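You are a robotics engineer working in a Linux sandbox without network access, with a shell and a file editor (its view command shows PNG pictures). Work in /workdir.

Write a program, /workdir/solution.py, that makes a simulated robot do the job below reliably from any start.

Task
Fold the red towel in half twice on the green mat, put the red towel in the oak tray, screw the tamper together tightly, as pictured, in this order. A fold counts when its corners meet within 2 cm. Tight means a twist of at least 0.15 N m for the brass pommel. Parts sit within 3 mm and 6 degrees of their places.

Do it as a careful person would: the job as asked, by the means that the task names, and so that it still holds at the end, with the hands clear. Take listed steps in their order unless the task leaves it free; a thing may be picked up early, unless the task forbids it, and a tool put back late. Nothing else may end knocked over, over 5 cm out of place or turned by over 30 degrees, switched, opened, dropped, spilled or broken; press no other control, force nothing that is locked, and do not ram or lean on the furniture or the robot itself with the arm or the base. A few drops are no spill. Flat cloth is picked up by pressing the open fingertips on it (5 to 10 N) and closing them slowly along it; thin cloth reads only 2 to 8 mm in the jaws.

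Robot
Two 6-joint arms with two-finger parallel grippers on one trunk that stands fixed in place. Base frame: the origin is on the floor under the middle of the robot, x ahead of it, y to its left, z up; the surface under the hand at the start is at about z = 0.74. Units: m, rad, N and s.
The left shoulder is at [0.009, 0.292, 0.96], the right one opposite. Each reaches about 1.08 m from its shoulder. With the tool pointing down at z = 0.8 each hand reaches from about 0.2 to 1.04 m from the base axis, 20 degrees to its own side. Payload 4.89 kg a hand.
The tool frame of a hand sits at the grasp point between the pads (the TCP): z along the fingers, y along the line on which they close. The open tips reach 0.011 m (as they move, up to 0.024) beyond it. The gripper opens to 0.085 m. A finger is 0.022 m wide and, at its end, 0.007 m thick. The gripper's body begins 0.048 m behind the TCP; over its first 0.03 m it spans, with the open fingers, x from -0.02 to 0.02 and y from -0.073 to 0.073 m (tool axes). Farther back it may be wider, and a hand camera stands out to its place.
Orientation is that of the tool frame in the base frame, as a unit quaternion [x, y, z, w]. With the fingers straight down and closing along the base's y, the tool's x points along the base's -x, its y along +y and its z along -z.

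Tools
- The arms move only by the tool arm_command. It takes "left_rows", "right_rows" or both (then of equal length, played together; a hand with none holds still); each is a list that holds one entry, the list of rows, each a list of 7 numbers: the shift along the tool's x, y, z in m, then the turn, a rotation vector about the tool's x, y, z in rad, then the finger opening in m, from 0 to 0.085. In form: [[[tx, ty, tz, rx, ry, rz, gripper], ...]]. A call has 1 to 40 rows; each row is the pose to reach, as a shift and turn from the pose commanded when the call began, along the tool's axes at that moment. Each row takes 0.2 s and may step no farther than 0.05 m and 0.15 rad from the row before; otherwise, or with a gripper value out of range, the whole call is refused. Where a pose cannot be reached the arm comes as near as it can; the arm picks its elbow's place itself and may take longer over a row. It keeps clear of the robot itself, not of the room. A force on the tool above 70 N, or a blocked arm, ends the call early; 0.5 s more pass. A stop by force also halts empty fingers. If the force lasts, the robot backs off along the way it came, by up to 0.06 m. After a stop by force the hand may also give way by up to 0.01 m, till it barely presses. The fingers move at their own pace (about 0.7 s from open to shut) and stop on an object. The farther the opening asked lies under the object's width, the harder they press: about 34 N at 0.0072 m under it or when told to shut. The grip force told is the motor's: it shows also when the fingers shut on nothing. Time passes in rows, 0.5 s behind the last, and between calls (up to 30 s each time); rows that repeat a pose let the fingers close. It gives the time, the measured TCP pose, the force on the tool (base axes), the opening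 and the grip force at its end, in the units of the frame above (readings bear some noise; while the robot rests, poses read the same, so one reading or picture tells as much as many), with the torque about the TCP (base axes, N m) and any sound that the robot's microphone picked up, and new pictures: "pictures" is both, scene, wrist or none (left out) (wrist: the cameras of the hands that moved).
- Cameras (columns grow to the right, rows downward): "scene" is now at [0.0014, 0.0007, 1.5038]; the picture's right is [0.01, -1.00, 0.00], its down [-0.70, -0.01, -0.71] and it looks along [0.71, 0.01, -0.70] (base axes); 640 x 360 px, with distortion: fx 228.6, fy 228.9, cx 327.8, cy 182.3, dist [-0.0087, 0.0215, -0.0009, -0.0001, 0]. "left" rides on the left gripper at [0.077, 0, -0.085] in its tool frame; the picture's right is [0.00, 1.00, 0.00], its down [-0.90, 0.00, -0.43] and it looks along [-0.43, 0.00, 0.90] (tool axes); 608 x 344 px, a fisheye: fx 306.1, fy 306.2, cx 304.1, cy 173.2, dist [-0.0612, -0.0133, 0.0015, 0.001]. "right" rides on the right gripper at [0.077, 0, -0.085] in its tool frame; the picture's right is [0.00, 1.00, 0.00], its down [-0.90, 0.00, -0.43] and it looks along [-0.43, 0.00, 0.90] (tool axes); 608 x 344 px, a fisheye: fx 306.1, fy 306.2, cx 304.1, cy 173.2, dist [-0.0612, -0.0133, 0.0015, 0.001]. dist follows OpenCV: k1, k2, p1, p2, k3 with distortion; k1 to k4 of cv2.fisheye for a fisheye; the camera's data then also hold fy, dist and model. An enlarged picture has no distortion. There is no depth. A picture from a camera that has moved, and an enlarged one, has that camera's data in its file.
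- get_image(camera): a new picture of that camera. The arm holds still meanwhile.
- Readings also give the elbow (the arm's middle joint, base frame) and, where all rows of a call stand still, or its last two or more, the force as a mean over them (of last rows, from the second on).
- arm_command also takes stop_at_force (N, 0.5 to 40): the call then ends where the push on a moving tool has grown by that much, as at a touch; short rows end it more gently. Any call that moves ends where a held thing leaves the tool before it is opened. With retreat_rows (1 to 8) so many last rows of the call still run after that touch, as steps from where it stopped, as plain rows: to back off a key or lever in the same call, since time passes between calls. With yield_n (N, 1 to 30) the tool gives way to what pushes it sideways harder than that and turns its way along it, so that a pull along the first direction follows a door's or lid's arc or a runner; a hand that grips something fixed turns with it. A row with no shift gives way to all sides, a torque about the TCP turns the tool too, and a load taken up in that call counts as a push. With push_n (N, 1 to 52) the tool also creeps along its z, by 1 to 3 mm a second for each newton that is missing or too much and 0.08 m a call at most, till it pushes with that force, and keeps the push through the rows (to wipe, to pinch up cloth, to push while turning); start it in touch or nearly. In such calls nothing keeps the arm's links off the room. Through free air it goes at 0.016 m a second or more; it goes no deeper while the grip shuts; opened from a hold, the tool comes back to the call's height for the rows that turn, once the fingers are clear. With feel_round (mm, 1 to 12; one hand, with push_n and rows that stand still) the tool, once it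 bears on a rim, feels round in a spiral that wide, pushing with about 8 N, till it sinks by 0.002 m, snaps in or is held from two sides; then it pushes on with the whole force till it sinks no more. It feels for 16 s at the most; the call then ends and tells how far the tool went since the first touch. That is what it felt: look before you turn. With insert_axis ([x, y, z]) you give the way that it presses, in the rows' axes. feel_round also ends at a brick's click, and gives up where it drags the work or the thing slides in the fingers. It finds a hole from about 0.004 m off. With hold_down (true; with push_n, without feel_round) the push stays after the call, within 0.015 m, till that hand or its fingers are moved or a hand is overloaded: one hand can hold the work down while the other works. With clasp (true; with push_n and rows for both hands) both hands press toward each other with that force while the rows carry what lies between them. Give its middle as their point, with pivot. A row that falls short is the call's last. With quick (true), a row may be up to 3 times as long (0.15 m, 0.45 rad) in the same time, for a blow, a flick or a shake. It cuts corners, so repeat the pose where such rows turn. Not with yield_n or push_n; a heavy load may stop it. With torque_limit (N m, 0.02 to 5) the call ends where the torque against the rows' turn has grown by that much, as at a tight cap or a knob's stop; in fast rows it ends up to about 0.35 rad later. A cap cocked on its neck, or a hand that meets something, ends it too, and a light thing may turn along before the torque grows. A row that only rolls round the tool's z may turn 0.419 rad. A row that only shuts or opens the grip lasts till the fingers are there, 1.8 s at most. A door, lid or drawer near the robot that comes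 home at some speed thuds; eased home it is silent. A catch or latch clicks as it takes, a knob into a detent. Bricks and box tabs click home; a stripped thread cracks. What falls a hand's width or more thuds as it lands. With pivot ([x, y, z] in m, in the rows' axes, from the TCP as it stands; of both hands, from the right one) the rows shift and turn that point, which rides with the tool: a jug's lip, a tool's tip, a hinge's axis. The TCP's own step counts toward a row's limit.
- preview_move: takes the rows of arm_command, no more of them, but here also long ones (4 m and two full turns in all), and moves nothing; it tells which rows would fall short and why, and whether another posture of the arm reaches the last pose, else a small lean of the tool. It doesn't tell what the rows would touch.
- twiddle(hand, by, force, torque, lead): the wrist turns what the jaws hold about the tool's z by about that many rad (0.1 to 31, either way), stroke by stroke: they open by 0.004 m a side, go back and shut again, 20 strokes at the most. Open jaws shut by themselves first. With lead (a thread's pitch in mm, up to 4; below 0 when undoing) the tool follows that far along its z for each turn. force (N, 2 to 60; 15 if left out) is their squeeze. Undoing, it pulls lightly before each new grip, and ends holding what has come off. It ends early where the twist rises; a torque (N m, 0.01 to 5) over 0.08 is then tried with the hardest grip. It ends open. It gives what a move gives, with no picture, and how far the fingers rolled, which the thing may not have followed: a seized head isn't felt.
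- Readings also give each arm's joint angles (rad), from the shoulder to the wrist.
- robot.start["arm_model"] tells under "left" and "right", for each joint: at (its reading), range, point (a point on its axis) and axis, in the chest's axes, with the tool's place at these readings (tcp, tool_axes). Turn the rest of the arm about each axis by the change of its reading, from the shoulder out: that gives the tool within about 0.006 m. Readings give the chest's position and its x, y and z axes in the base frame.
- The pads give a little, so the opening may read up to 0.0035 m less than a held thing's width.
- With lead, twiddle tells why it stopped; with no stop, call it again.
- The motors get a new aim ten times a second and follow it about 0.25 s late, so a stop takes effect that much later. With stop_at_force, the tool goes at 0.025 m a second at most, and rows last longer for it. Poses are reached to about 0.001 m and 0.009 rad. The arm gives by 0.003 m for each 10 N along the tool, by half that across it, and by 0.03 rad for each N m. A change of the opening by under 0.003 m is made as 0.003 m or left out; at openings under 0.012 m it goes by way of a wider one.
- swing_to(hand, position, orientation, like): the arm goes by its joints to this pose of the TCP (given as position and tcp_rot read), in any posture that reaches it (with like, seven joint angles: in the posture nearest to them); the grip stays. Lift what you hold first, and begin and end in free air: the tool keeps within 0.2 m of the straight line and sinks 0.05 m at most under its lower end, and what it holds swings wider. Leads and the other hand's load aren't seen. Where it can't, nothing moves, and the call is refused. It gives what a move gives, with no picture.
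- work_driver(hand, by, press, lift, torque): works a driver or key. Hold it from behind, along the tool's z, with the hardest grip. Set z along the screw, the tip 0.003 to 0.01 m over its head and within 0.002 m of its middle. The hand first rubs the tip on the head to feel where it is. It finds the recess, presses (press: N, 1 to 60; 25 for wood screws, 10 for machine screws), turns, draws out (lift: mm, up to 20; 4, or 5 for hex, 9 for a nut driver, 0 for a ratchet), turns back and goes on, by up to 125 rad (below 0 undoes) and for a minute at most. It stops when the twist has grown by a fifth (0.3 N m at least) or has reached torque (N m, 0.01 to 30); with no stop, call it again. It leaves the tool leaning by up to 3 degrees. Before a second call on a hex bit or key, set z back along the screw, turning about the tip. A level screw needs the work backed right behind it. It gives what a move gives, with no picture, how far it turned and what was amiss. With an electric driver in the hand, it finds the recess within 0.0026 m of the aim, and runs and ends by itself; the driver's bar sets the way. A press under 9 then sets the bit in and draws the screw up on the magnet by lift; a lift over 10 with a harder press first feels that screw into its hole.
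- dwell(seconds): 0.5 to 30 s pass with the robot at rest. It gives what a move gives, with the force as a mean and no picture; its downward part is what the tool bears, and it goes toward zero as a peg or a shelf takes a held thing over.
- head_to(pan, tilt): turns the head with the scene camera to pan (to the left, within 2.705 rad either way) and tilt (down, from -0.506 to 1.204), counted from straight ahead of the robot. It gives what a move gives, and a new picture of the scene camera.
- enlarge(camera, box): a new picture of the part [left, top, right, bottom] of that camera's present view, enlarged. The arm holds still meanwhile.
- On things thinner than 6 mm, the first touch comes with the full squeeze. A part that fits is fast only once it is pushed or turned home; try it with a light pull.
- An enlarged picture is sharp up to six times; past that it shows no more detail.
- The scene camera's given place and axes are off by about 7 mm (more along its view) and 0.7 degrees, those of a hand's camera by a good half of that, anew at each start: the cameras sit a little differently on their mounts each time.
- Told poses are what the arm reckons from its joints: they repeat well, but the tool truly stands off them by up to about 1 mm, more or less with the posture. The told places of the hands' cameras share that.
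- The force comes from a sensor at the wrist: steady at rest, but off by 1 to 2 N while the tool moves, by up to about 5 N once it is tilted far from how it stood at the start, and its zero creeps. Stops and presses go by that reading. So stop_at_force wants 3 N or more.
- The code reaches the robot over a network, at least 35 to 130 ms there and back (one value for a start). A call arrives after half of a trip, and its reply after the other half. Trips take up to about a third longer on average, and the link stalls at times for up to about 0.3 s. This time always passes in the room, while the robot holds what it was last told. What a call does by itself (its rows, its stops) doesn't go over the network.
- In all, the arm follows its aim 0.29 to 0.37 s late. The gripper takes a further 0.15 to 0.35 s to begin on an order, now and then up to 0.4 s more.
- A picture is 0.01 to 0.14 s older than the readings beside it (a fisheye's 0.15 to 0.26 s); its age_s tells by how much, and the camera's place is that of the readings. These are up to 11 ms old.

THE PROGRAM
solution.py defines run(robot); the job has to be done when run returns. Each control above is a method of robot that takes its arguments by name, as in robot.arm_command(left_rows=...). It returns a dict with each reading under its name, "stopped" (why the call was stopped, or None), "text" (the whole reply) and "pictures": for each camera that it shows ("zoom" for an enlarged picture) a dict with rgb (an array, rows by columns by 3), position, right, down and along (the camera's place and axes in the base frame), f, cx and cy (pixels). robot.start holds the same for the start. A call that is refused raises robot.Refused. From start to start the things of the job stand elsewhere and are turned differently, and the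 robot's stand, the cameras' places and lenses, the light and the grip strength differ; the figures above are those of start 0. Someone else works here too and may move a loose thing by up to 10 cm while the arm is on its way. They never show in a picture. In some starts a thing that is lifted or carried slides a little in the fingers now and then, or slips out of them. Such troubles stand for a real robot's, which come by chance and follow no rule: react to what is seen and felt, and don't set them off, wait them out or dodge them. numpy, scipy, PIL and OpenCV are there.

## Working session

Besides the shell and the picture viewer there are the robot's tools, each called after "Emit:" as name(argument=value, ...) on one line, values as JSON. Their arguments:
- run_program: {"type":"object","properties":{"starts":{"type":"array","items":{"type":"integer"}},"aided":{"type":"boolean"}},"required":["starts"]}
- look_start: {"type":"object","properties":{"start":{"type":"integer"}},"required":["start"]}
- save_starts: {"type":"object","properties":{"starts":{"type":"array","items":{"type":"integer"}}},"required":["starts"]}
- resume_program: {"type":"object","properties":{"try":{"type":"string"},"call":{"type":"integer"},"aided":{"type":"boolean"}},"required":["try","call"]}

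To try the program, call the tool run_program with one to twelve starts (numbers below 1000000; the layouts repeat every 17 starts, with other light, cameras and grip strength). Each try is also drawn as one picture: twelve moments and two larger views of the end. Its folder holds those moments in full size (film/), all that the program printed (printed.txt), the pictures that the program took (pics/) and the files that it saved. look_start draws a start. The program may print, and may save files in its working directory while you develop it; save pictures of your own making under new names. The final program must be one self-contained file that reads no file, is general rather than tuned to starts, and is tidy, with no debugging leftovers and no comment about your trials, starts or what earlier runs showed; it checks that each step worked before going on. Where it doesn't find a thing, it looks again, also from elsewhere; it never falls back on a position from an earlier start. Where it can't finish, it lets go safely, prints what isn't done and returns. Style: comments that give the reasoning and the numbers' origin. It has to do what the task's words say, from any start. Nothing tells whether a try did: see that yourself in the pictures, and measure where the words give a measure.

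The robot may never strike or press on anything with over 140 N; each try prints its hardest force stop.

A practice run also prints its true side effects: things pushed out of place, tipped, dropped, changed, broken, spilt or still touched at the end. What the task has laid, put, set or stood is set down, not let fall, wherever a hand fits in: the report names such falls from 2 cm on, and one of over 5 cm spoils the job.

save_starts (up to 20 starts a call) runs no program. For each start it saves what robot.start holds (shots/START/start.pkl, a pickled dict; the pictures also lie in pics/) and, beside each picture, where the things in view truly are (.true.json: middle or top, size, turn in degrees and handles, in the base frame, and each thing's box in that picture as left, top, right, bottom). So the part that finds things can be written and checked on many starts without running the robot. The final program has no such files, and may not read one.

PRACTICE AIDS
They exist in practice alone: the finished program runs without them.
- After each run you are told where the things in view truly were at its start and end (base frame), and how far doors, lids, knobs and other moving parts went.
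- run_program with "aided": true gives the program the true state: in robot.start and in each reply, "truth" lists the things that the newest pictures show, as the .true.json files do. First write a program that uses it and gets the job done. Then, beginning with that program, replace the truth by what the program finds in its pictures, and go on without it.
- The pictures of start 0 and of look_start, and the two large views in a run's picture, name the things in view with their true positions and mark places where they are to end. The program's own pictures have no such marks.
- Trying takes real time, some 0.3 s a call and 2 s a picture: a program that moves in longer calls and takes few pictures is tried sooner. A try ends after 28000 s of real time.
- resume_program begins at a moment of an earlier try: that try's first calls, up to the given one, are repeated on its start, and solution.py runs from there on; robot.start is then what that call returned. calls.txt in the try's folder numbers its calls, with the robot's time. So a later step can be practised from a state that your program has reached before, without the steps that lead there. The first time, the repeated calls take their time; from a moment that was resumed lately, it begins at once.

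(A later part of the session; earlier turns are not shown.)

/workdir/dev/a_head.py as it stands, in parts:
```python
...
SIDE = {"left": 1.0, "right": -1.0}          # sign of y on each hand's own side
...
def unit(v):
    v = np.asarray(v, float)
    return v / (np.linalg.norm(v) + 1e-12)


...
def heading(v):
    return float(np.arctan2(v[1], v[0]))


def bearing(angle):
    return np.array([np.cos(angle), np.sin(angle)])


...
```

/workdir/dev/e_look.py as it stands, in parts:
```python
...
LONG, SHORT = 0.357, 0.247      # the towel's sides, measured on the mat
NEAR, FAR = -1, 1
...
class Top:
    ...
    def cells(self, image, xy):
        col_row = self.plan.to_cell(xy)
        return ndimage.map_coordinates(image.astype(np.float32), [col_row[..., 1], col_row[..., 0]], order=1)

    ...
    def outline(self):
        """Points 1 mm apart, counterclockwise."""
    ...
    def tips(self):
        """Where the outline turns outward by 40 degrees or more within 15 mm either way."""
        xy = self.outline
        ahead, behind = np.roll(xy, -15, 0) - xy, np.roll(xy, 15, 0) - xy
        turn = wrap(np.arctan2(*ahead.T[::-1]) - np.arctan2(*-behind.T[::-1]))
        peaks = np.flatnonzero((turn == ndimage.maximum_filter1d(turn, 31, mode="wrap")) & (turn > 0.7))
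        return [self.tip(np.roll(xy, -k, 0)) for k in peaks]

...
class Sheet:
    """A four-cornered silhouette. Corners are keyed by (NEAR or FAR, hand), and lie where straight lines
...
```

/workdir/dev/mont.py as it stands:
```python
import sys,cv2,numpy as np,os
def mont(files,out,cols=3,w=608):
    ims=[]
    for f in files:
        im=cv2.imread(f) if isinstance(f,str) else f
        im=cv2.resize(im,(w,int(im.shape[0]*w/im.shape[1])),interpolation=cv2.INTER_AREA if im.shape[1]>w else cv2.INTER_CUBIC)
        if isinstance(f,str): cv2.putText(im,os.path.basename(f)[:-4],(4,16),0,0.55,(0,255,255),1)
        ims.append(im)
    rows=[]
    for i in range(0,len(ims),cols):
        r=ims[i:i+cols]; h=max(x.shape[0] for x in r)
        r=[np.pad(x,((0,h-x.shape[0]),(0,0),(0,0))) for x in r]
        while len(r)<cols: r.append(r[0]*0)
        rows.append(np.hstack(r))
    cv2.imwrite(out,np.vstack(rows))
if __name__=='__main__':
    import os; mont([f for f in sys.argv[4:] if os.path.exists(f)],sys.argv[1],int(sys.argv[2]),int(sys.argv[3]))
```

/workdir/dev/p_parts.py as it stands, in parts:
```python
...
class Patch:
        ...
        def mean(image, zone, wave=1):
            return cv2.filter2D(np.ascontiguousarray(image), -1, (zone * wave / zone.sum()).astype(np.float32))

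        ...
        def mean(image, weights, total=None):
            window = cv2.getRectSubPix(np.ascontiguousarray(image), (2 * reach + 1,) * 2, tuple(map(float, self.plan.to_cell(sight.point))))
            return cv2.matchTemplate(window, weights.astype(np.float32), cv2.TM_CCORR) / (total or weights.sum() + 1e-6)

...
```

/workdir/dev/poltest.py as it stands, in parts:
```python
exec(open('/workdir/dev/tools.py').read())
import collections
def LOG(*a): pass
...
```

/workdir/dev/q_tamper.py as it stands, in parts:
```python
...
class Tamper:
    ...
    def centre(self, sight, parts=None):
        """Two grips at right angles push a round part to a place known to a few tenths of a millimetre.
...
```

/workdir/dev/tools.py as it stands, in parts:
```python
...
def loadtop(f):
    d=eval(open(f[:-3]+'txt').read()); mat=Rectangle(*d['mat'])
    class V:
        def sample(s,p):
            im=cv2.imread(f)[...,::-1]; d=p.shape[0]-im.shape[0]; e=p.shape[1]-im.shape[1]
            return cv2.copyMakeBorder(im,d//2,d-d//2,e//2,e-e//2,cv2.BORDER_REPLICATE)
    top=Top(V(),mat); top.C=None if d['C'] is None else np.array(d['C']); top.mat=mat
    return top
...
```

View /workdir/m.png

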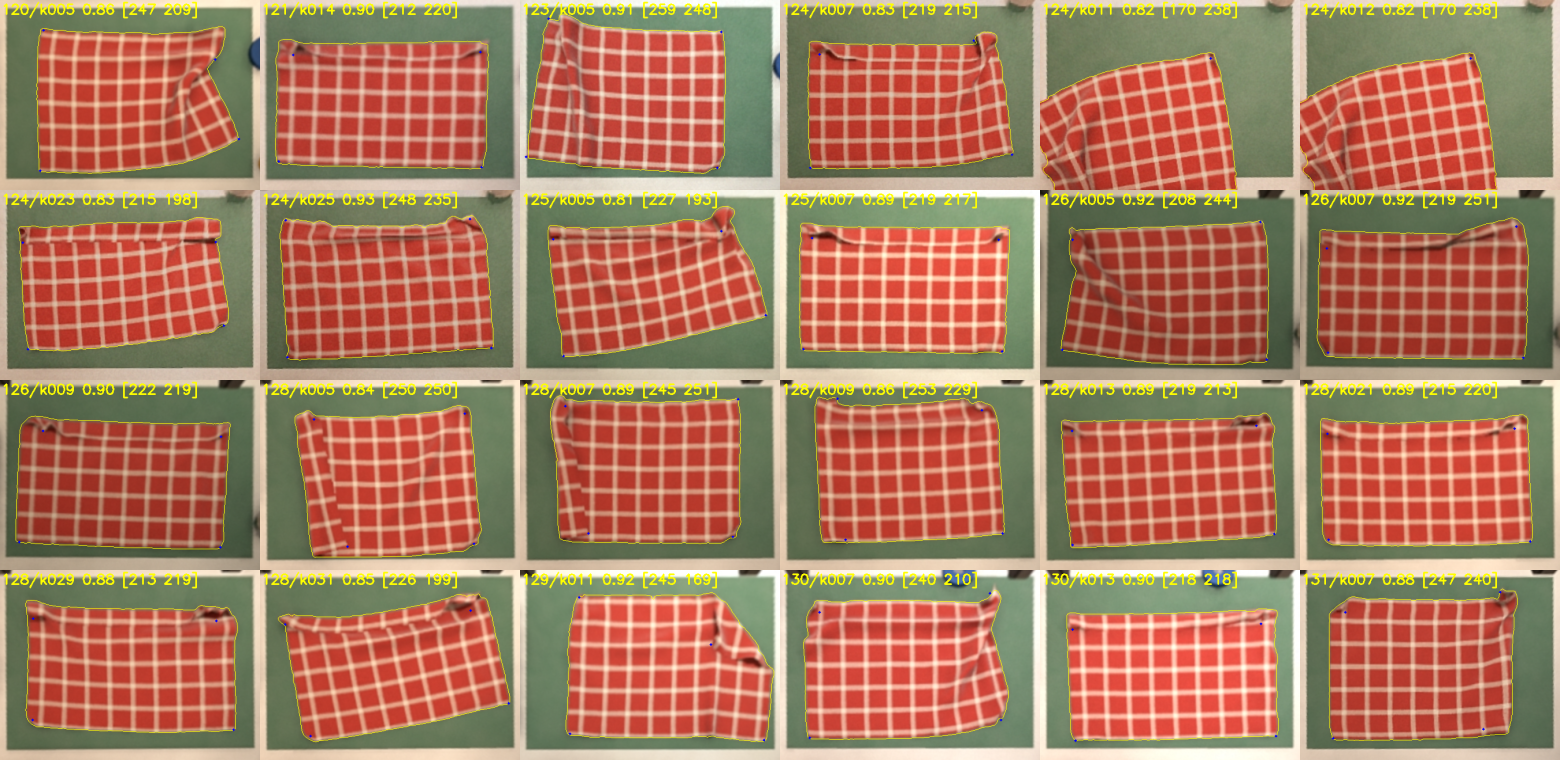

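```bash
cd /workdir; grep -n -e look -e ironed -e touched runs/066_start124/log.txt | cut -c1-150 | sed -n '5,14p'; grep -c ironed runs/06[456]_*/log.txt | awk -F: '{s+=$2} END {print s}'; cat > dev/hooks.py <<'E'
import sys,re,ast,numpy as np
C=lambda l: np.array(ast.literal_eval(re.search(r'\[\[.*?\]\]',l).group(0)),float)
for d in sys.argv[1:]:
    L=[l for l in open(d+'/log.txt').read().split('\n') if re.match(r'\[\d+s\] \w.*\[\[',l) or 'sheet' in l]
    for i,l in enumerate(L):
        if '] ironed' in l:
            a=[k for k in range(i) if '] look' in L[k]][-1]; b=[k for k in range(i,len(L)) if '] look' in L[k]]
            if not b or 'look' not in L[i-2]+L[i-1]: continue
            A,B,I=C(L[a]),C(L[b[0]]),C(l)
            mv=np.sort(np.linalg.norm((B-A)[:,:2],axis=1))
            if mv[-2]>14 or np.abs(B-I).max()>8: print(d,'\n ',L[a][:130],'\n ',L[a+1][:150],'\n ',l[:130],'\n ',L[b[0]][:130])
E
python3 dev/hooks.py runs/06[456]_*
```

```text
46:[147s] look [[854,190,749],[839,-139,761],[615,-161,754],[612,180,743]] 0.96 [242,225,330,341,425,392] w 84.8 39.9 
48:[161s] ironed [[853,191,745],[852,-145,759],[615,-161,754],[612,180,743]] 0.97 [241,238,336,341,425,404] w 65.3 64.7 
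49:[163s] look [[853,191,745],[852,-145,759],[615,-161,754],[612,180,743]] 0.97 [241,238,336,341,425,404] w 85.1 39.9 
51:[176s] ironed [[712,257,749],[804,-67,760],[570,-111,749],[536,179,702]] 0.86 [198,238,337,296,394,368] w 64.7 39.9 
52:[181s] look [[712,257,749],[804,-67,760],[570,-111,749],[551,177,698]] 0.86 [187,238,337,293,394,357] w 85.1 39.9 
54:[182s] look [[712,257,749],[804,-67,760],[570,-111,749],[551,177,698]] 0.86 [187,238,337,293,394,357] w 85.1 39.9 
60:[220s] look [[765,-69,750],[759,111,762],[681,6,752],[690,-62,754]] 0.38 [75,131,180,69,113,186] w 85.1 39.9 
65:  touched [np.float64(0.011568935445586237), np.float64(0.0066689354455862215)]
71:[252s] look [[863,-105,743],[787,107,761],[605,132,745],[642,-122,754]] 0.76 [222,184,226,257,350,271] w 85.1 40.9 
81:[285s] look [[869,-138,748],[671,113,760],[854,193,769],[697,-4,753]] 0.49 [218,200,320,252,332,120] w 85.1 39.9 
128
runs/064_start11 
  [428s] look [[666,-212,746],[673,136,753],[910,136,754],[885,-188,743]] 0.98 [220,237,348,325,425,387] w 84.8 40.0  
    sheet 1.002 box [255, 362] -0.01 d [241, 250] w [357, 361] [673, 142] 2 [664, -214] 3 [914, 145] 4 [914, -215] 20 
  [440s] ironed [[691,-239,746],[683,110,753],[920,117,754],[908,-213,768]] 0.97 [220,237,349,331,423,394] w 84.8 65.3  
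  [443s] look [[691,-239,746],[689,108,753],[928,104,754],[890,-214,743]] 0.95 [201,239,347,320,417,380] w 84.8 40.3 
runs/064_start3 
  [92s] look [[846,87,757],[846,-251,752],[611,-260,746],[611,97,743]] 0.96 [236,235,338,357,419,420] w 84.8 39.6  
    sheet 0.982 box [248, 364] -0.02 d [240, 236] w [359, 362] [613, 97] 0 [612, -262] 1 [853, 98] 5 [848, -263] 5 
  [105s] ironed [[857,87,748],[864,-262,788],[623,-270,746],[614,87,743]] 1.0 [243,245,351,357,427,432] w 65.3 65.3  
  [108s] look [[860,82,748],[866,-266,747],[622,-270,746],[616,85,743]] 1.0 [244,244,348,355,425,431] w 85.2 39.9 
runs/064_start4 
  [384s] look [[673,151,743],[677,-194,745],[905,-197,761],[907,134,752]] 0.97 [235,229,345,331,419,401] w 84.8 39.6  
    sheet 1.018 box [251, 369] 0.01 d [239, 242] w [365, 363] [665, 157] 5 [667, -208] 13 [905, 152] 9 [909, -211] 2 
  [399s] ironed [[693,165,743],[679,-177,745],[906,-189,755],[915,141,743]] 0.96 [223,228,342,330,413,396] w 47.6 47.2  
  [402s] look [[693,165,743],[679,-177,745],[906,-189,755],[915,141,743]] 0.96 [223,228,342,330,413,396] w 85.3 40.5 
runs/064_start7 
  [466s] look [[850,173,743],[847,-142,751],[613,-165,750],[617,174,752]] 0.93 [233,235,315,339,413,391] w 84.8 40.8  
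    sheet 0.964 box [248, 361] 0.01 d [235, 239] w [363, 333] [606, 188] 11 [611, -174] 5 [842, 181] 3 [849, -151] 5 
  [482s] ironed [[831,199,743],[840,-137,753],[604,-147,751],[599,184,744]] 0.98 [232,236,336,331,414,402] w 47.2 40.8  
  [486s] look [[831,199,743],[840,-137,753],[604,-147,751],[599,184,744]] 0.98 [232,236,336,331,414,402] w 85.2 40.8 
runs/065_start12 
  [266s] look [[866,145,754],[825,-182,756],[615,-196,743],[626,153,743]] 0.95 [240,211,330,349,424,390] w 85.3 39.5  
    sheet 0.986 box [253, 366] -0.03 d [251, 232] w [361, 356] [621, 161] 9 [613, -199] 4 [873, 152] 0 [846, -202] 8 
  [278s] ironed [[868,146,747],[858,-202,795],[622,-203,743],[628,149,743]] 0.99 [240,242,351,352,427,423] w 65.3 65.5  
  [281s] look [[917,-75,748],[735,-342,775],[595,-264,743],[713,53,743]] 0.83 [241,163,324,338,373,397] w 85.3 40.3 
runs/065_start15 
  [261s] look [[612,-180,743],[598,166,751],[838,189,745],[845,-153,759]] 0.98 [235,241,346,342,433,404] w 85.3 40.0  
    sheet 0.988 box [249, 366] 0.04 d [250, 243] w [363, 355] [594, 180] 11 [608, -182] 4 [843, 193] 7 [851, -161] 1 
  [274s] ironed [[597,-160,746],[582,183,779],[813,208,747],[832,-138,759]] 0.98 [236,235,345,347,427,407] w 65.6 40.0  
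  [278s] look [[597,-160,745],[572,178,741],[791,216,745],[830,-130,759]] 0.97 [235,222,339,348,423,402] w 85.3 40.0 
runs/065_start15 
  [538s] look [[852,173,747],[852,-162,758],[614,-181,750],[613,169,752]] 0.94 [239,239,335,350,427,408] w 85.3 40.4  
    sheet 0.993 box [248, 364] 0.0 d [246, 242] w [358, 358] [610, 177] 5 [611, -181] 2 [856, 180] 5 [854, -178] 5 
  [549s] ironed [[861,159,743],[871,-181,778],[634,-195,750],[621,156,752]] 0.96 [240,239,342,351,421,420] w 64.8 66.0  
  [552s] look [[902,-41,741],[749,-326,744],[621,-213,746],[690,71,752]] 0.75 [240,171,323,292,329,401] w 84.8 39.6 
runs/065_start21 
  [362s] look [[899,137,754],[891,-187,759],[677,-219,752],[659,135,743]] 0.98 [240,216,324,355,420,397] w 85.3 40.5  
    sheet 1.014 box [253, 367] 0.04 d [248, 235] w [365, 357] [657, 137] 2 [671, -227] 6 [906, 149] 7 [906, -208] 10 
  [374s] ironed [[905,129,755],[918,-207,753],[692,-230,752],[663,123,743]] 0.99 [242,227,336,354,417,417] w 65.1 65.1  
  [376s] look [[905,129,755],[918,-207,753],[692,-230,752],[663,123,743]] 0.99 [242,227,336,354,417,417] w 85.3 40.0 
runs/065_start21 
  [376s] look [[905,129,755],[918,-207,753],[692,-230,752],[663,123,743]] 0.99 [242,227,336,354,417,417] w 85.3 40.0  
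    sheet 1.022 box [254, 366] 0.06 d [247, 249] w [366, 362] [662, 126] 2 [686, -239] 6 [909, 139] 3 [935, -221] 16 
  [387s] ironed [[919,112,755],[944,-228,780],[719,-256,752],[677,96,743]] 0.99 [243,228,342,355,419,421] w 85.3 65.1  
  [390s] look [[924,106,755],[943,-227,753],[716,-256,747],[681,95,743]] 0.98 [244,229,334,353,418,415] w 85.3 40.0 
runs/065_start24 
  [194s] look [[622,217,743],[601,-132,743],[843,-146,745],[856,193,743]] 0.99 [235,242,350,339,425,413] w 85.2 40.4  
    sheet 0.989 box [249, 360] -0.06 d [244, 246] w [352, 356] [622, 215] 1 [600, -136] 3 [866, 203] 17 [846, -151] 6 
  [205s] ironed [[645,238,741],[612,-111,743],[855,-131,746],[875,210,775]] 0.99 [234,244,351,343,425,416] w 65.3 40.4  
  [208s] look [[645,238,741],[612,-111,743],[855,-131,746],[879,208,751]] 1.0 [236,244,351,340,425,416] w 85.2 40.4 
runs/065_start26 
  [372s] look [[631,206,743],[627,-137,752],[857,-148,745],[870,189,747]] 0.98 [240,230,343,337,420,407] w 85.3 39.7  
    sheet 0.991 box [249, 366] -0.05 d [249, 246] w [355, 359] [631, 208] 2 [613, -146] 13 [881, 203] 16 [859, -155] 6 
  [383s] ironed [[660,236,741],[641,-111,752],[870,-131,746],[890,209,774]] 0.99 [234,230,348,342,423,406] w 65.5 39.7  
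  [386s] look [[660,236,741],[641,-111,752],[871,-131,745],[895,207,749]] 0.99 [237,231,348,339,423,407] w 85.3 39.7 
runs/065_start27 
  [1576s] look [[718,-158,743],[727,185,743],[966,181,744],[959,-163,748]] 0.97 [241,239,343,344,420,418] w 85.3 40.8  
    sheet 0.979 box [246, 362] -0.02 d [248, 240] w [356, 356] [720, 194] 11 [718, -161] 3 [968, 185] 6 [958, -170] 3 
  [1589s] ironed [[709,-141,743],[717,197,771],[943,206,744],[952,-142,749]] 0.95 [243,228,339,348,419,413] w 64.8 40.8  
  [1593s] look [[708,-139,743],[709,199,743],[926,217,744],[951,-132,749]] 0.97 [243,218,338,350,417,410] w 84.8 40.8 
runs/066_start124 
  [163s] look [[853,191,745],[852,-145,759],[615,-161,754],[612,180,743]] 0.97 [241,238,336,341,425,404] w 85.1 39.9  
    sheet 0.98 box [248, 358] 0.02 d [240, 243] w [353, 352] [613, 188] 7 [617, -164] 0 [854, 197] 6 [861, -155] 3 
  [176s] ironed [[712,257,749],[804,-67,760],[570,-111,749],[536,179,702]] 0.86 [198,238,337,296,394,368] w 64.7 39.9  
  [181s] look [[712,257,749],[804,-67,760],[570,-111,749],[551,177,698]] 0.86 [187,238,337,293,394,357] w 85.1 39.9 
runs/066_start124 
  [415s] look [[839,-154,752],[841,192,749],[597,193,743],[611,-146,759]] 1.0 [228,244,346,340,423,409] w 85.1 40.9  
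    sheet 0.984 box [245, 361] 0.01 d [242, 244] w [360, 359] [600, 196] 4 [603, -163] 14 [842, 196] 2 [847, -162] 6 
  [428s] ironed [[851,-133,753],[861,208,750],[621,208,743],[623,-125,760]] 0.97 [228,240,341,333,411,409] w 65.3 65.7  
  [430s] look [[851,-133,753],[861,208,750],[621,208,743],[623,-125,760]] 0.97 [228,240,341,333,411,409] w 85.1 40.3 
runs/066_start126 
  [249s] look [[618,219,743],[595,-131,743],[839,-145,743],[851,186,743]] 0.99 [235,244,351,331,426,407] w 85.2 39.9  
    sheet 1.005 box [251, 364] -0.07 d [245, 244] w [353, 357] [619, 219] 1 [596, -134] 2 [864, 206] 13 [840, -150] 4 
  [260s] ironed [[644,240,741],[613,-108,743],[856,-126,743],[872,203,743]] 0.99 [231,244,349,329,423,405] w 65.3 39.9  
  [262s] look [[644,240,741],[613,-108,743],[856,-126,743],[872,203,743]] 0.99 [231,244,349,329,423,405] w 85.2 39.9 
runs/066_start126 
  [291s] look [[611,213,743],[593,-136,742],[833,-137,743],[836,181,743]] 0.98 [227,240,349,318,414,399] w 84.8 39.6  
    sheet 0.999 box [251, 364] -0.03 d [242, 246] w [358, 355] [612, 218] 1 [595, -139] 2 [854, 203] 19 [842, -150] 12 
  [304s] ironed [[640,237,741],[613,-111,743],[856,-112,743],[852,208,743]] 0.96 [214,243,349,320,410,399] w 65.3 64.8  
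  [306s] look [[640,237,741],[613,-111,743],[856,-112,743],[852,208,743]] 0.96 [214,243,349,320,410,399] w 85.2 39.9 
runs/066_start126 
  [336s] look [[614,195,743],[607,-153,743],[851,-153,743],[834,171,743]] 0.98 [221,244,348,324,421,396] w 85.2 39.9  
    sheet 0.997 box [252, 365] -0.0 d [243, 250] w [357, 357] [615, 199] 2 [605, -156] 3 [858, 193] 19 [855, -164] 9 
  [348s] ironed [[635,217,743],[616,-132,743],[859,-136,743],[860,189,743]] 0.97 [227,243,350,325,418,403] w 65.6 65.6  
  [350s] look [[635,217,743],[616,-132,743],[859,-136,743],[860,189,743]] 0.97 [227,243,350,325,418,403] w 85.2 39.6 
runs/066_start126 
  [350s] look [[635,217,743],[616,-132,743],[859,-136,743],[860,189,743]] 0.97 [227,243,350,325,418,403] w 85.2 39.6  
    sheet 0.999 box [251, 364] -0.06 d [251, 249] w [353, 356] [636, 217] 0 [613, -135] 3 [887, 210] 20 [863, -144] 8 
  [362s] ironed [[660,242,741],[626,-106,743],[869,-121,743],[884,206,743]] 0.98 [227,243,350,327,419,405] w 65.6 39.6  
  [365s] look [[660,242,741],[626,-106,743],[869,-121,743],[884,206,743]] 0.98 [227,243,350,327,419,405] w 85.2 39.6 
runs/066_start128 
  [253s] look [[613,193,743],[625,-148,746],[858,-154,755],[850,188,745]] 1.0 [237,233,341,342,425,404] w 85.2 40.8  
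    sheet 1.023 box [253, 364] 0.02 d [252, 243] w [362, 359] [607, 197] 4 [621, -164] 13 [859, 198] 10 [864, -160] 3 
  [266s] ironed [[603,178,743],[606,-163,743],[833,-180,747],[841,167,744]] 0.98 [238,228,341,347,426,405] w 85.2 65.6  
  [271s] look [[603,178,743],[606,-163,743],[833,-180,747],[841,167,744]] 0.98 [238,228,341,347,426,405] w 85.2 40.4 
runs/066_start129 
  [226s] look [[716,198,752],[713,-143,743],[958,-149,743],[949,192,744]] 0.98 [233,245,341,341,423,410] w 85.1 40.0  
    sheet 1.02 box [252, 364] -0.0 d [245, 247] w [363, 361] [711, 207] 4 [709, -155] 9 [956, 204] 9 [957, -156] 4 
  [242s] ironed [[704,180,752],[699,-152,744],[934,-169,743],[938,174,744]] 0.98 [234,236,332,343,418,404] w 85.1 65.5  
  [247s] look [[704,180,752],[699,-152,744],[934,-169,743],[938,174,744]] 0.98 [234,236,332,343,418,404] w 85.1 40.3 
runs/066_start130 
  [158s] look [[673,140,745],[656,-205,743],[898,-223,745],[908,109,755]] 0.98 [237,243,345,332,427,403] w 85.2 39.6  
    sheet 0.993 box [250, 361] -0.05 d [246, 246] w [355, 343] [670, 145] 5 [653, -209] 13 [915, 117] 1 [899, -226] 2 
  [171s] ironed [[656,120,746],[646,-214,743],[861,-252,746],[892,87,758]] 0.98 [239,218,334,341,425,389] w 85.2 65.6  
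  [175s] look [[656,120,746],[646,-214,743],[861,-252,746],[893,87,758]] 0.98 [240,218,334,341,425,390] w 85.2 40.8 
runs/066_start130 
  [253s] look [[662,145,743],[662,-201,745],[906,-206,749],[899,134,756]] 0.99 [238,244,346,340,428,411] w 85.2 40.0  
    sheet 1.02 box [253, 363] 0.0 d [247, 248] w [362, 355] [660, 150] 4 [659, -211] 11 [908, 148] 5 [908, -206] 0 
  [269s] ironed [[647,124,743],[664,-211,743],[879,-231,749],[885,111,757]] 0.97 [239,216,335,342,424,391] w 85.2 65.6  
  [274s] look [[647,124,743],[664,-211,743],[879,-231,749],[885,111,757]] 0.97 [239,216,335,342,424,391] w 85.2 39.6 
runs/066_start130 
  [317s] look [[674,149,743],[666,-197,751],[904,-203,749],[905,122,747]] 0.98 [233,238,346,325,421,399] w 85.2 40.4  
    sheet 1.011 box [253, 367] -0.04 d [249, 249] w [362, 350] [672, 153] 4 [658, -208] 11 [921, 137] 18 [907, -212] 5 
  [328s] ironed [[704,180,741],[684,-167,751],[921,-178,751],[932,145,751]] 0.98 [231,237,348,323,419,399] w 65.2 40.4  
  [331s] look [[704,180,741],[684,-167,751],[921,-178,751],[932,145,751]] 0.98 [231,237,348,323,419,399] w 85.2 40.4 
```

```bash
cd /workdir; cat > dev/ptop.py <<'E'
exec(open('/workdir/dev/tools.py').read())
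def LOG(*a): pass
def top_corner(sheet,key,periods):
    top,box=sheet.top,sheet.box; corner=sheet.corners[key]
    inward=-np.array([key[0],SIDE[key[1]]])[:,None]*box.axes
    grid=np.stack(np.meshgrid(*[np.arange(0.02,0.1,0.001)]*2),-1).reshape(-1,2)@inward
    cream=top.cells(top.cream,corner+grid); cream=(cream-cream.mean())
    N=[];D=[];Q=[]
    for way,period in zip(inward,periods):
        normals=bearing(heading(way)+np.arange(-0.3,0.3,0.01)).T
        waves=np.exp(2j*np.pi*(normals@grid.T)/period)@cream
        k=np.abs(waves).argmax(); N.append(normals[k]); D.append(np.angle(waves[k])/(2*np.pi)*period); Q.append(np.abs(waves[k])/len(cream))
    return corner+np.linalg.solve(N,D),Q
ims=[]
for f in [f for p in sys.argv[1:] for f in sorted(glob.glob(p+'/k*.png'))]:
    d=eval(open(f[:-3]+'txt').read())
    if d['C'] is None: continue
    C=np.array(d['C'])
    if np.ptp(C[:,:2],axis=0).max()>0.06: continue
    top=loadtop(f)
    if not 0.2<top.share<0.31: continue
    if C[:,1].mean()-top.mat.centre[1]>0.25:   # in tray: plan was shifted
        sh=np.round(C[:,1].mean()-top.outline[:,1].max()+0.005,3); C=C-[0,sh,0]; tray=True
    else: tray=False
    s=Sheet(top); p,Q=top_corner(s,(NEAR,'left'),(LONG/9,SHORT/6)); c=s.corners[NEAR,'left']
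    T=C[np.argsort(-C[:,2])]
    h=max(np.linalg.norm(a[:2]-b[:2]) for a in C for b in C)
    print(f[5:-4].ljust(22),'tray' if tray else 'mat ','seen',((p-c)*1000).round().astype(int),'%2d'%(1000*np.linalg.norm(p-c)),np.round(Q,2),'| true max %2d'%(h*1000),'offs',((T[:,:2]-c)*1000).round().astype(int).tolist(),'blunt %d'%(s.blunt[NEAR,'left']*1000))
E
python3 dev/ptop.py runs/06[3456]_*
```

```text
063_start0/k037        mat  seen [-16  -2] 15 [0.12 0.11] | true max 13 offs [[2, -11], [10, -8], [13, -4], [3, -1]] blunt 5
063_start10/k024       mat  seen [13 -9] 16 [0.11 0.11] | true max 25 offs [[13, -25], [0, -13], [1, -2], [8, -9]] blunt 7
063_start11/k023       mat  seen [-14  -6] 15 [0.11 0.11] | true max 10 offs [[12, -3], [6, -4], [4, -5], [2, 1]] blunt 8
063_start6/k017        mat  seen [-19  -9] 20 [0.12 0.12] | true max  8 offs [[1, -7], [9, -7], [5, -10], [2, -12]] blunt 4
064_start0/k014        mat  seen [18 19] 26 [0.11 0.13] | true max 14 offs [[4, -8], [-1, -18], [0, -10], [2, -4]] blunt 8
064_start11/k017       mat  seen [-19  -8] 20 [0.12 0.1 ] | true max 11 offs [[3, -7], [6, -6], [-3, -13], [2, -8]] blunt 9
064_start11/k022       tray seen [  0 -20] 19 [0.1  0.11] | true max 12 offs [[19, 10], [19, 11], [15, -1], [15, 3]] blunt 11
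064_start11/k026       tray seen [  1 -18] 17 [0.1  0.12] | true max 12 offs [[19, 13], [19, 14], [15, 2], [15, 6]] blunt 11
064_start11/k046       mat  seen [-16  -6] 17 [0.12 0.1 ] | true max  7 offs [[3, -9], [-2, -4], [1, -8], [2, -2]] blunt 9
064_start3/k011        mat  seen [-14   4] 14 [0.12 0.11] | true max 11 offs [[8, -2], [0, -1], [-3, -1], [0, -2]] blunt 6
064_start6/k011        mat  seen [-17  -1] 16 [0.11 0.11] | true max 14 offs [[6, -6], [8, -4], [-1, -15], [6, -17]] blunt 11
064_start7/k049        mat  seen [ 18 -15] 23 [0.12 0.12] | true max  6 offs [[7, -10], [5, -7], [10, -6], [9, -4]] blunt 8
065_start12/k123       mat  seen [ 17 -12] 21 [0.11 0.13] | true max 11 offs [[3, -7], [-3, -5], [3, -10], [-2, 0]] blunt 5
065_start14/k020       mat  seen [-17  -4] 17 [0.13 0.13] | true max 35 offs [[3, -6], [9, -7], [23, -29], [-1, -3]] blunt 8
065_start15/k087       mat  seen [-7 -5]  8 [0.13 0.13] | true max 14 offs [[9, -13], [10, -2], [2, -14], [0, -8]] blunt 9
065_start22/k026       mat  seen [18 -8] 19 [0.12 0.11] | true max 13 offs [[-1, -15], [-2, -6], [-4, -8], [0, -2]] blunt 7
065_start24/k021       mat  seen [ 13 -18] 22 [0.11 0.13] | true max 12 offs [[3, -5], [0, -14], [4, -12], [0, -1]] blunt 6
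065_start26/k037       mat  seen [ 17 -10] 19 [0.11 0.12] | true max 22 offs [[5, -8], [14, -22], [9, -10], [1, -4]] blunt 7
065_start27/k136       mat  seen [-16 -20] 25 [0.11 0.13] | true max 17 offs [[3, -3], [3, -14], [1, -15], [11, -1]] blunt 8
066_start120/k011      mat  seen [ 18 -10] 20 [0.12 0.11] | true max  5 offs [[2, -5], [4, -7], [-1, -6], [4, -3]] blunt 5
066_start121/k021      mat  seen [18 -5] 19 [0.12 0.11] | true max  9 offs [[8, -8], [2, -15], [3, -7], [5, -13]] blunt 12
066_start122/k009      mat  seen [19  3] 19 [0.11 0.1 ] | true max 10 offs [[4, -3], [8, 0], [11, -9], [10, -10]] blunt 6
066_start123/k011      mat  seen [ 1 12] 11 [0.11 0.1 ] | true max 24 offs [[28, 5], [8, -6], [4, 0], [9, -8]] blunt 10
066_start124/k032      mat  seen [-18  -6] 18 [0.13 0.12] | true max 10 offs [[3, -12], [1, -10], [-5, -5], [1, -5]] blunt 15
066_start125/k014      mat  seen [-19   4] 19 [0.12 0.11] | true max  7 offs [[8, 0], [3, -3], [6, -4], [2, -4]] blunt 6
066_start127/k009      mat  seen [17 -1] 16 [0.11 0.11] | true max  7 offs [[0, -5], [-3, 0], [4, -3], [3, -1]] blunt 8
066_start131/k015      mat  seen [-19 -13] 22 [0.12 0.12] | true max 10 offs [[6, -11], [9, -13], [9, -9], [9, -2]] blunt 10
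```

```bash
cd /workdir; cat > dev/stripes.py <<'E'
exec(open('/workdir/dev/tools.py').read())
def LOG(*a): pass
from scipy.signal import find_peaks
for d in sys.argv[1:]:
  for f in sorted(glob.glob(d+'/k*.png')):
    top=loadtop(f)
    if top.C is None or top.share<0.99: continue
    s=Sheet(top); C=top.C[:,:2]
    o=min(s.corners.values(),key=lambda c:np.linalg.norm(c-C[0])); a=min(s.corners.values(),key=lambda c:np.linalg.norm(c-C[1])); b=min(s.corners.values(),key=lambda c:np.linalg.norm(c-C[3]))
    out=[]
    for p,q in ((a,b),(b,a)):
        n=int(np.linalg.norm(p-o)*1000); pts=o+np.arange(-5,n+5)[:,None,None]*0.001*unit(p-o)+np.arange(0.03,0.1,0.002)[None,:,None]*unit(q-o)
        prof=top.cells(top.cream*top.mask,pts).mean(1); out.append((n,(find_peaks(prof,prominence=0.15)[0]-5).tolist()))
    print(f[5:],out); break
E
python3 dev/stripes.py runs/066_*
```

```text
066_start120/k007.png [(360, [1, 26, 65, 105, 145, 185, 224, 264, 304, 343, 359]), (249, [-1, 9, 47, 87, 126, 166, 204, 243])]
066_start121/k007.png [(364, [1, 27, 67, 107, 147, 187, 227, 267, 307, 347, 363]), (247, [-3, 7, 46, 86, 126, 166, 205, 243])]
066_start122/k005.png [(359, [-1, 24, 63, 103, 143, 183, 223, 263, 303, 341, 358]), (250, [8, 16, 55, 94, 133, 173, 213])]
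066_start125/k009.png [(360, [2, 27, 64, 103, 143, 183, 223, 263, 303, 343, 360]), (244, [3, 14, 51, 89, 128, 168, 207, 245])]
066_start126/k011.png [(364, [1, 26, 65, 104, 144, 184, 224, 264, 305, 345, 361]), (241, [3, 12, 47, 87, 126, 166, 205])]
066_start127/k005.png [(360, [-1, 24, 63, 102, 142, 182, 222, 261, 301, 340, 356]), (244, [4, 13, 50, 90, 129, 168, 208])]
066_start128/k015.png [(363, [-1, 24, 64, 104, 144, 184, 225, 265, 305, 345, 362]), (249, [-1, 8, 48, 88, 128, 167, 207, 244])]
066_start129/k013.png [(363, [2, 27, 67, 107, 147, 187, 227, 267, 306, 346, 363]), (247, [-1, 9, 48, 88, 128, 168, 206, 246])]
066_start130/k009.png [(355, [-1, 24, 64, 103, 143, 183, 222, 261, 300, 339, 356]), (248, [-1, 9, 48, 88, 128, 167, 207, 245])]
066_start131/k011.png [(356, [-1, 24, 64, 104, 144, 184, 223, 263, 303, 342]), (242, [-1, 8, 48, 87, 127, 167, 206, 241])]
```

```bash
cd /workdir; grep -h preview runs/066_*/log.txt | cut -c1-200 | sort | uniq -c | sort -rn | head; grep -n -e HARDSTOP -e MISHAP -e preview -e pair runs/065_start21/log.txt | cut -c1-220 | tail -32 | head -22
```

```text
      3    preview: right hand would fall short: row 17 (row 17: the arm would meet the other arm; short by 0.01 m and 0.087 rad; no clear posture reaches the last pose f
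      3    preview: right hand would fall short: row 17 (row 17: the arm would meet the other arm; short by 0.003 m and 0.035 rad; no clear posture reaches the last pose 
      3    preview: right hand would fall short: row 16, 17 (row 16: the arm would meet the other arm; short by 0.007 m and 0.07 rad; no clear posture reaches the last po
      3    preview: right hand would fall short: row 15, 16 (row 15: the arm would meet the other arm; short by 0.019 m and 0.175 rad; no clear posture reaches the last p
299:   preview: left hand would fall short: row 1, 2 (row 1: the arm would meet the other arm; short by 0.017 m and 0.122 rad; no clear posture reaches the last pose 
300:   preview: left hand would fall short: row 1, 2, 3, 4, 5, 6, 7, 8, 9, 10, 11, 12 (row 1: the arm would meet the other arm; short by 0.019 m and 0.14 rad; no clea
301:   preview: left hand would fall short: row 12 (row 12: the arm would meet the other arm; short by 0.019 m and 0.14 rad; no clear posture reaches the last pose fr
302:MISHAP the hands could not get there
303:HARDSTOP 714.0 stopped in row 1 (left hand): the arm was blocked (arm near the other arm); the commanded pose is now the measured one
304:   preview: left hand would fall short: row 1, 2 (row 1: the arm would meet the other arm; short by 0.017 m and 0.122 rad; no clear posture reaches the last pose 
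305:   preview: left hand would fall short: row 1, 2, 3, 4, 5, 6, 7, 8, 9, 10, 11, 12 (row 1: the arm would meet the other arm; short by 0.019 m and 0.14 rad; no clea
306:   preview: left hand would fall short: row 12 (row 12: the arm would meet the other arm; short by 0.019 m and 0.14 rad; no clear posture reaches the last pose fr
307:HARDSTOP 715.8 stopped in row 1 (left hand): the arm was blocked (arm near the other arm); the commanded pose is now the measured one
308:   preview: left hand would fall short: row 1, 2 (row 1: the arm would meet the other arm; short by 0.017 m and 0.122 rad; no clear posture reaches the last pose 
309:   preview: left hand would fall short: row 1, 2, 3, 4, 5, 6, 7, 8, 9, 10, 11, 12 (row 1: the arm would meet the other arm; short by 0.019 m and 0.14 rad; no clea
310:   preview: left hand would fall short: row 12 (row 12: the arm would meet the other arm; short by 0.019 m and 0.14 rad; no clear posture reaches the last pose fr
311:MISHAP the hands could not get there
312:HARDSTOP 717.8 stopped in row 1 (left hand): the arm was blocked (arm near the other arm); the commanded pose is now the measured one
313:   preview: left hand would fall short: row 1, 2 (row 1: the arm would meet the other arm; short by 0.017 m and 0.122 rad; no clear posture reaches the last pose 
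314:   preview: left hand would fall short: row 1, 2, 3, 4, 5, 6, 7, 8, 9, 10, 11, 12 (row 1: the arm would meet the other arm; short by 0.019 m and 0.14 rad; no clea
315:   preview: left hand would fall short: row 12 (row 12: the arm would meet the other arm; short by 0.019 m and 0.14 rad; no clear posture reaches the last pose fr
316:HARDSTOP 719.6 stopped in row 1 (left hand): the arm was blocked (arm near the other arm); the commanded pose is now the measured one
317:   preview: left hand would fall short: row 1, 2 (row 1: the arm would meet the other arm; short by 0.017 m and 0.122 rad; no clear posture reaches the last pose 
318:   preview: left hand would fall short: row 1, 2, 3, 4, 5, 6, 7, 8, 9, 10, 11, 12 (row 1: the arm would meet the other arm; short by 0.019 m and 0.14 rad; no clea
319:   preview: left hand would fall short: row 12 (row 12: the arm would meet the other arm; short by 0.019 m and 0.14 rad; no clear posture reaches the last pose fr
320:MISHAP the hands could not get there
```

```bash
cd /workdir; grep -n -B12 -m1 -e HARDSTOP runs/065_start21/log.txt | cut -c1-200; grep -n -A8 -m1 -e HARDSTOP runs/065_start21/log.txt | cut -c1-200; grep -n -B3 -A3 -m1 preview runs/066_*/log.txt | cut -c1-200; grep -n 'blocked' runs/065_start21/calls.txt | head -3 | cut -c1-300; grep -n -m2 -A3 'arm_command' runs/065_start21/calls.txt | cut -c1-200
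```

```text
21-[67s] taut [[732,93,916],[745,-176,883],[734,-159,1103],[736,110,1082]] 0.18 [167,221,271,270,314,349] w 2.7 1.9 STOP stopped in row 3 (right hand): the force on the tool changed by as much as was 
22-  span 0.249 length 0.222
23-[74s] laid [[677,78,746],[665,-176,749],[875,-157,749],[877,114,756]] 0.73 [203,211,254,271,307,359] w 2.7 1.9 
24-[81s] look [[673,80,746],[665,-176,749],[897,-165,754],[894,129,747]] 0.8 [226,232,256,294,332,381] w 84.8 40.0 
25-  sheet 0.827 box [262, 319] 0.0 d [263, 247] w [318, 319] [670, 129] 4 [656, -188] 12 [933, 143] 37 [903, -174] 4
26-   preview: left hand would fall short: row 7 (row 7: the arm would meet the other arm; short by 0.01 m and 0.035 rad; another posture of the arm reaches the last
27-   preview: right hand would fall short: row 11, 12, 13, 14 (row 11: the arm would meet the other arm; short by 0.006 m and 0.017 rad; another posture of the arm 
28-  pair [0.666, -0.18] [0.904, -0.168] 0.5 1.0 hem 1.0 cost 0.797 [-0.82, 1.05]
29-   preview: left hand would fall short: row 7 (row 7: the arm would meet the other arm; short by 0.01 m and 0.035 rad; another posture of the arm reaches the last
30-   preview: right hand would fall short: row 11, 12, 13, 14 (row 11: the arm would meet the other arm; short by 0.006 m and 0.017 rad; another posture of the arm 
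31-  refine left [0.666, -0.18] [0.668, -0.179] yaw -0.816 nod 0.0
32-  refine right [0.904, -0.168] [0.901, -0.164] yaw 1.051 nod 0.0
33:HARDSTOP 93.7 stopped in row 11 (right hand): the arm was blocked (forearm on the other arm); the commanded pose is now the measured one
33:HARDSTOP 93.7 stopped in row 11 (right hand): the arm was blocked (forearm on the other arm); the commanded pose is now the measured one
34-HARDSTOP 94.3 stopped in row 1 (left hand): the arm was blocked (arm near the other arm); the commanded pose is now the measured one
35-[94s] pinched [[674,77,747],[683,-160,748],[876,-157,761],[895,128,749]] 0.79 [227,193,237,286,309,358] w 2.4 1.6 STOP stopped in row 1 (left hand): the arm was blocked (arm near the other arm); th
36-HARDSTOP 95.3 stopped in row 2 (left hand): the arm was blocked (arm near the other arm); the commanded pose is now the measured one
37-[95s] STOPPED [[674,77,747],[683,-156,766],[876,-157,774],[895,128,749]] 0.78 [227,193,234,287,310,355] w 2.4 1.6 STOP stopped in row 2 (left hand): the arm was blocked (arm near the other arm); th
38-    TEXT ['right hand out of reach, approached as far as the arm can: row 1 (row 1: the arm would meet the other arm; short by 0.021 m and 0.017 rad)']
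39-MISHAP a hand was stopped while it carried the towel
40-  one hand left
41-HARDSTOP 96.3 stopped in row 3 (left hand): the arm was blocked (arm near the other arm); the commanded pose is now the measured one
runs/066_start124/log.txt-123-[428s] ironed [[851,-133,753],[861,208,750],[621,208,743],[623,-125,760]] 0.97 [228,240,341,333,411,409] w 65.3 65.7 
runs/066_start124/log.txt-124-[430s] look [[851,-133,753],[861,208,750],[621,208,743],[623,-125,760]] 0.97 [228,240,341,333,411,409] w 85.1 40.3 
runs/066_start124/log.txt-125-  sheet 0.974 box [249, 360] -0.03 d [246, 242] w [354, 352] [619, 211] 5 [612, -142] 16 [865, 209] 1 [854, -142] 4
runs/066_start124/log.txt:126:   preview: right hand would fall short: row 16, 17 (row 16: the arm would meet the other arm; short by 0.007 m and 0.07 rad; no clear posture reaches the last po
runs/066_start124/log.txt-127-   preview: right hand would fall short: row 16, 17 (row 16: the arm would meet the other arm; short by 0.007 m and 0.07 rad; no clear posture reaches the last po
runs/066_start124/log.txt-128-   preview: right hand would fall short: row 16, 17 (row 16: the arm would meet the other arm; short by 0.007 m and 0.07 rad; no clear posture reaches the last po
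runs/066_start124/log.txt-129-[446s] ironed [[851,-133,753],[861,208,750],[621,208,743],[620,-132,744]] 0.97 [231,240,341,340,411,417] w 85.1 64.7 
--
runs/066_start129/log.txt-68-[224s] ironed [[716,198,752],[713,-143,743],[958,-149,743],[949,192,744]] 0.98 [233,245,341,341,423,410] w 65.2 65.2 
runs/066_start129/log.txt-69-[226s] look [[716,198,752],[713,-143,743],[958,-149,743],[949,192,744]] 0.98 [233,245,341,341,423,410] w 85.1 40.0 
runs/066_start129/log.txt-70-  sheet 1.02 box [252, 364] -0.0 d [245, 247] w [363, 361] [711, 207] 4 [709, -155] 9 [956, 204] 9 [957, -156] 4
runs/066_start129/log.txt:71:   preview: right hand would fall short: row 17 (row 17: the arm would meet the other arm; short by 0.01 m and 0.087 rad; no clear posture reaches the last pose f
runs/066_start129/log.txt-72-   preview: right hand would fall short: row 17 (row 17: the arm would meet the other arm; short by 0.01 m and 0.087 rad; no clear posture reaches the last pose f
runs/066_start129/log.txt-73-   preview: right hand would fall short: row 17 (row 17: the arm would meet the other arm; short by 0.01 m and 0.087 rad; no clear posture reaches the last pose f
runs/066_start129/log.txt-74-[242s] ironed [[704,180,752],[699,-152,744],[934,-169,743],[938,174,744]] 0.98 [234,236,332,343,418,404] w 85.1 65.5 
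--
runs/066_start130/log.txt-74-[251s] ironed [[662,145,743],[662,-201,745],[906,-206,749],[899,134,756]] 0.99 [238,244,346,340,428,411] w 65.6 65.2 
runs/066_start130/log.txt-75-[253s] look [[662,145,743],[662,-201,745],[906,-206,749],[899,134,756]] 0.99 [238,244,346,340,428,411] w 85.2 40.0 
runs/066_start130/log.txt-76-  sheet 1.02 box [253, 363] 0.0 d [247, 248] w [362, 355] [660, 150] 4 [659, -211] 11 [908, 148] 5 [908, -206] 0
runs/066_start130/log.txt:77:   preview: right hand would fall short: row 17 (row 17: the arm would meet the other arm; short by 0.003 m and 0.035 rad; no clear posture reaches the last pose 
runs/066_start130/log.txt-78-   preview: right hand would fall short: row 17 (row 17: the arm would meet the other arm; short by 0.003 m and 0.035 rad; no clear posture reaches the last pose 
runs/066_start130/log.txt-79-   preview: right hand would fall short: row 17 (row 17: the arm would meet the other arm; short by 0.003 m and 0.035 rad; no clear posture reaches the last pose 
runs/066_start130/log.txt-80-[269s] ironed [[647,124,743],[664,-211,743],[879,-231,749],[885,111,757]] 0.97 [239,216,335,342,424,391] w 85.2 65.6 
1:1 5.3 s arm_command
2:2 8.7 s arm_command
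3-3 12.0 s arm_command
4-4 12.5 s preview_move
5-5 14.3 s arm_command
```

```bash
cd /workdir; grep -B9 -A3 MISHAP runs/066_start129/log.txt | cut -c1-200; sed -i 's/(turn > 0.7))/(turn > TURN))/' dev/e_look.py; for t in 0.7 0.55 0.45; do echo TURN $t; sed "s/^import collections/import collections; TURN=$t/" dev/poltest.py > /tmp/pt.py; python3 /tmp/pt.py runs/06[46]_* | tr '\n' ';'; echo; done
```

```text
  sheet 0.979 box [253, 366] 0.05 d [248, 245] w [365, 347] [701, 186] 10 [721, -178] 4 [949, 190] 6 [966, -156] 5
[309s] ironed [[948,182,743],[960,-143,756],[726,-173,743],[708,176,749]] 0.95 [240,236,325,350,419,407] w 65.2 40.3 
[313s] look [[948,182,743],[960,-143,756],[726,-173,743],[708,176,749]] 0.95 [240,236,325,350,419,407] w 85.1 40.3 
  sheet 0.982 box [252, 366] 0.05 d [248, 246] w [365, 347] [702, 185] 6 [721, -179] 4 [950, 189] 6 [967, -156] 5
  ridges [(0.05, 0.35), (0.05, 0.28)]
[331s] pinched [[941,188,743],[952,-147,756],[713,-155,743],[701,160,751]] 0.92 [242,239,335,315,412,397] w 0.0 2.0 
[345s] pinched [[941,188,743],[952,-147,756],[713,-155,743],[701,160,751]] 0.92 [242,239,335,315,412,397] w 0.0 2.0 
[353s] pinched [[941,188,743],[952,-147,756],[713,-155,743],[701,160,751]] 0.92 [242,239,335,315,412,397] w 0.0 2.0 
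[363s] pinched [[941,188,743],[952,-147,756],[713,-155,743],[701,160,751]] 0.92 [242,239,335,315,412,397] w 0.0 2.0 
MISHAP the towel's hems were not caught
  one hand right
[372s] hangs [[786,179,927],[877,208,944],[837,97,1029],[826,107,1031]] 0.14 [133,145,97,15,140,143] w 40.0 2.0 
  length 0.279
TURN 0.7
('diag2', 'diag2') 8;('long0', 'diag0') 3;('long0', 'diag2') 4;('long0', 'long0') 38;('long0', 'long1') 3;('long0', 'long2') 11;('long0', 'short0') 1;('long1', 'diag0') 1;('long1', 'diag2') 2;('long1', 'long1') 15;('long1', 'long2') 6;('long1', 'short1') 1;('long2', 'diag2') 3;('long2', 'long2') 14;('long2', 'short2') 1;('short0', 'diag2') 1;('short0', 'long2') 7;('short0', 'short0') 2;('short1', 'long2') 2;('short1', 'short1') 2;68;
TURN 0.55
('diag2', 'diag2') 8;('long0', 'diag0') 1;('long0', 'diag2') 3;('long0', 'long0') 40;('long0', 'long1') 7;('long0', 'long2') 14;('long0', 'short0') 1;('long1', 'diag0') 1;('long1', 'diag2') 3;('long1', 'long1') 13;('long1', 'long2') 9;('long2', 'diag2') 1;('long2', 'long2') 9;('long2', 'short2') 1;('short0', 'diag2') 2;('short0', 'long2') 8;('short0', 'short0') 2;('short1', 'long2') 1;('short1', 'short1') 2;69;
TURN 0.45
('diag2', 'diag2') 8;('long0', 'diag0') 2;('long0', 'diag2') 5;('long0', 'long0') 40;('long0', 'long1') 6;('long0', 'long2') 15;('long0', 'short0') 1;('long1', 'diag2') 2;('long1', 'long1') 14;('long1', 'long2') 9;('long2', 'diag2') 2;('long2', 'long2') 7;('long2', 'short2') 1;('short0', 'diag2') 2;('short0', 'long2') 8;('short0', 'short0') 1;('short1', 'long2') 1;('short1', 'short1') 2;69;
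```

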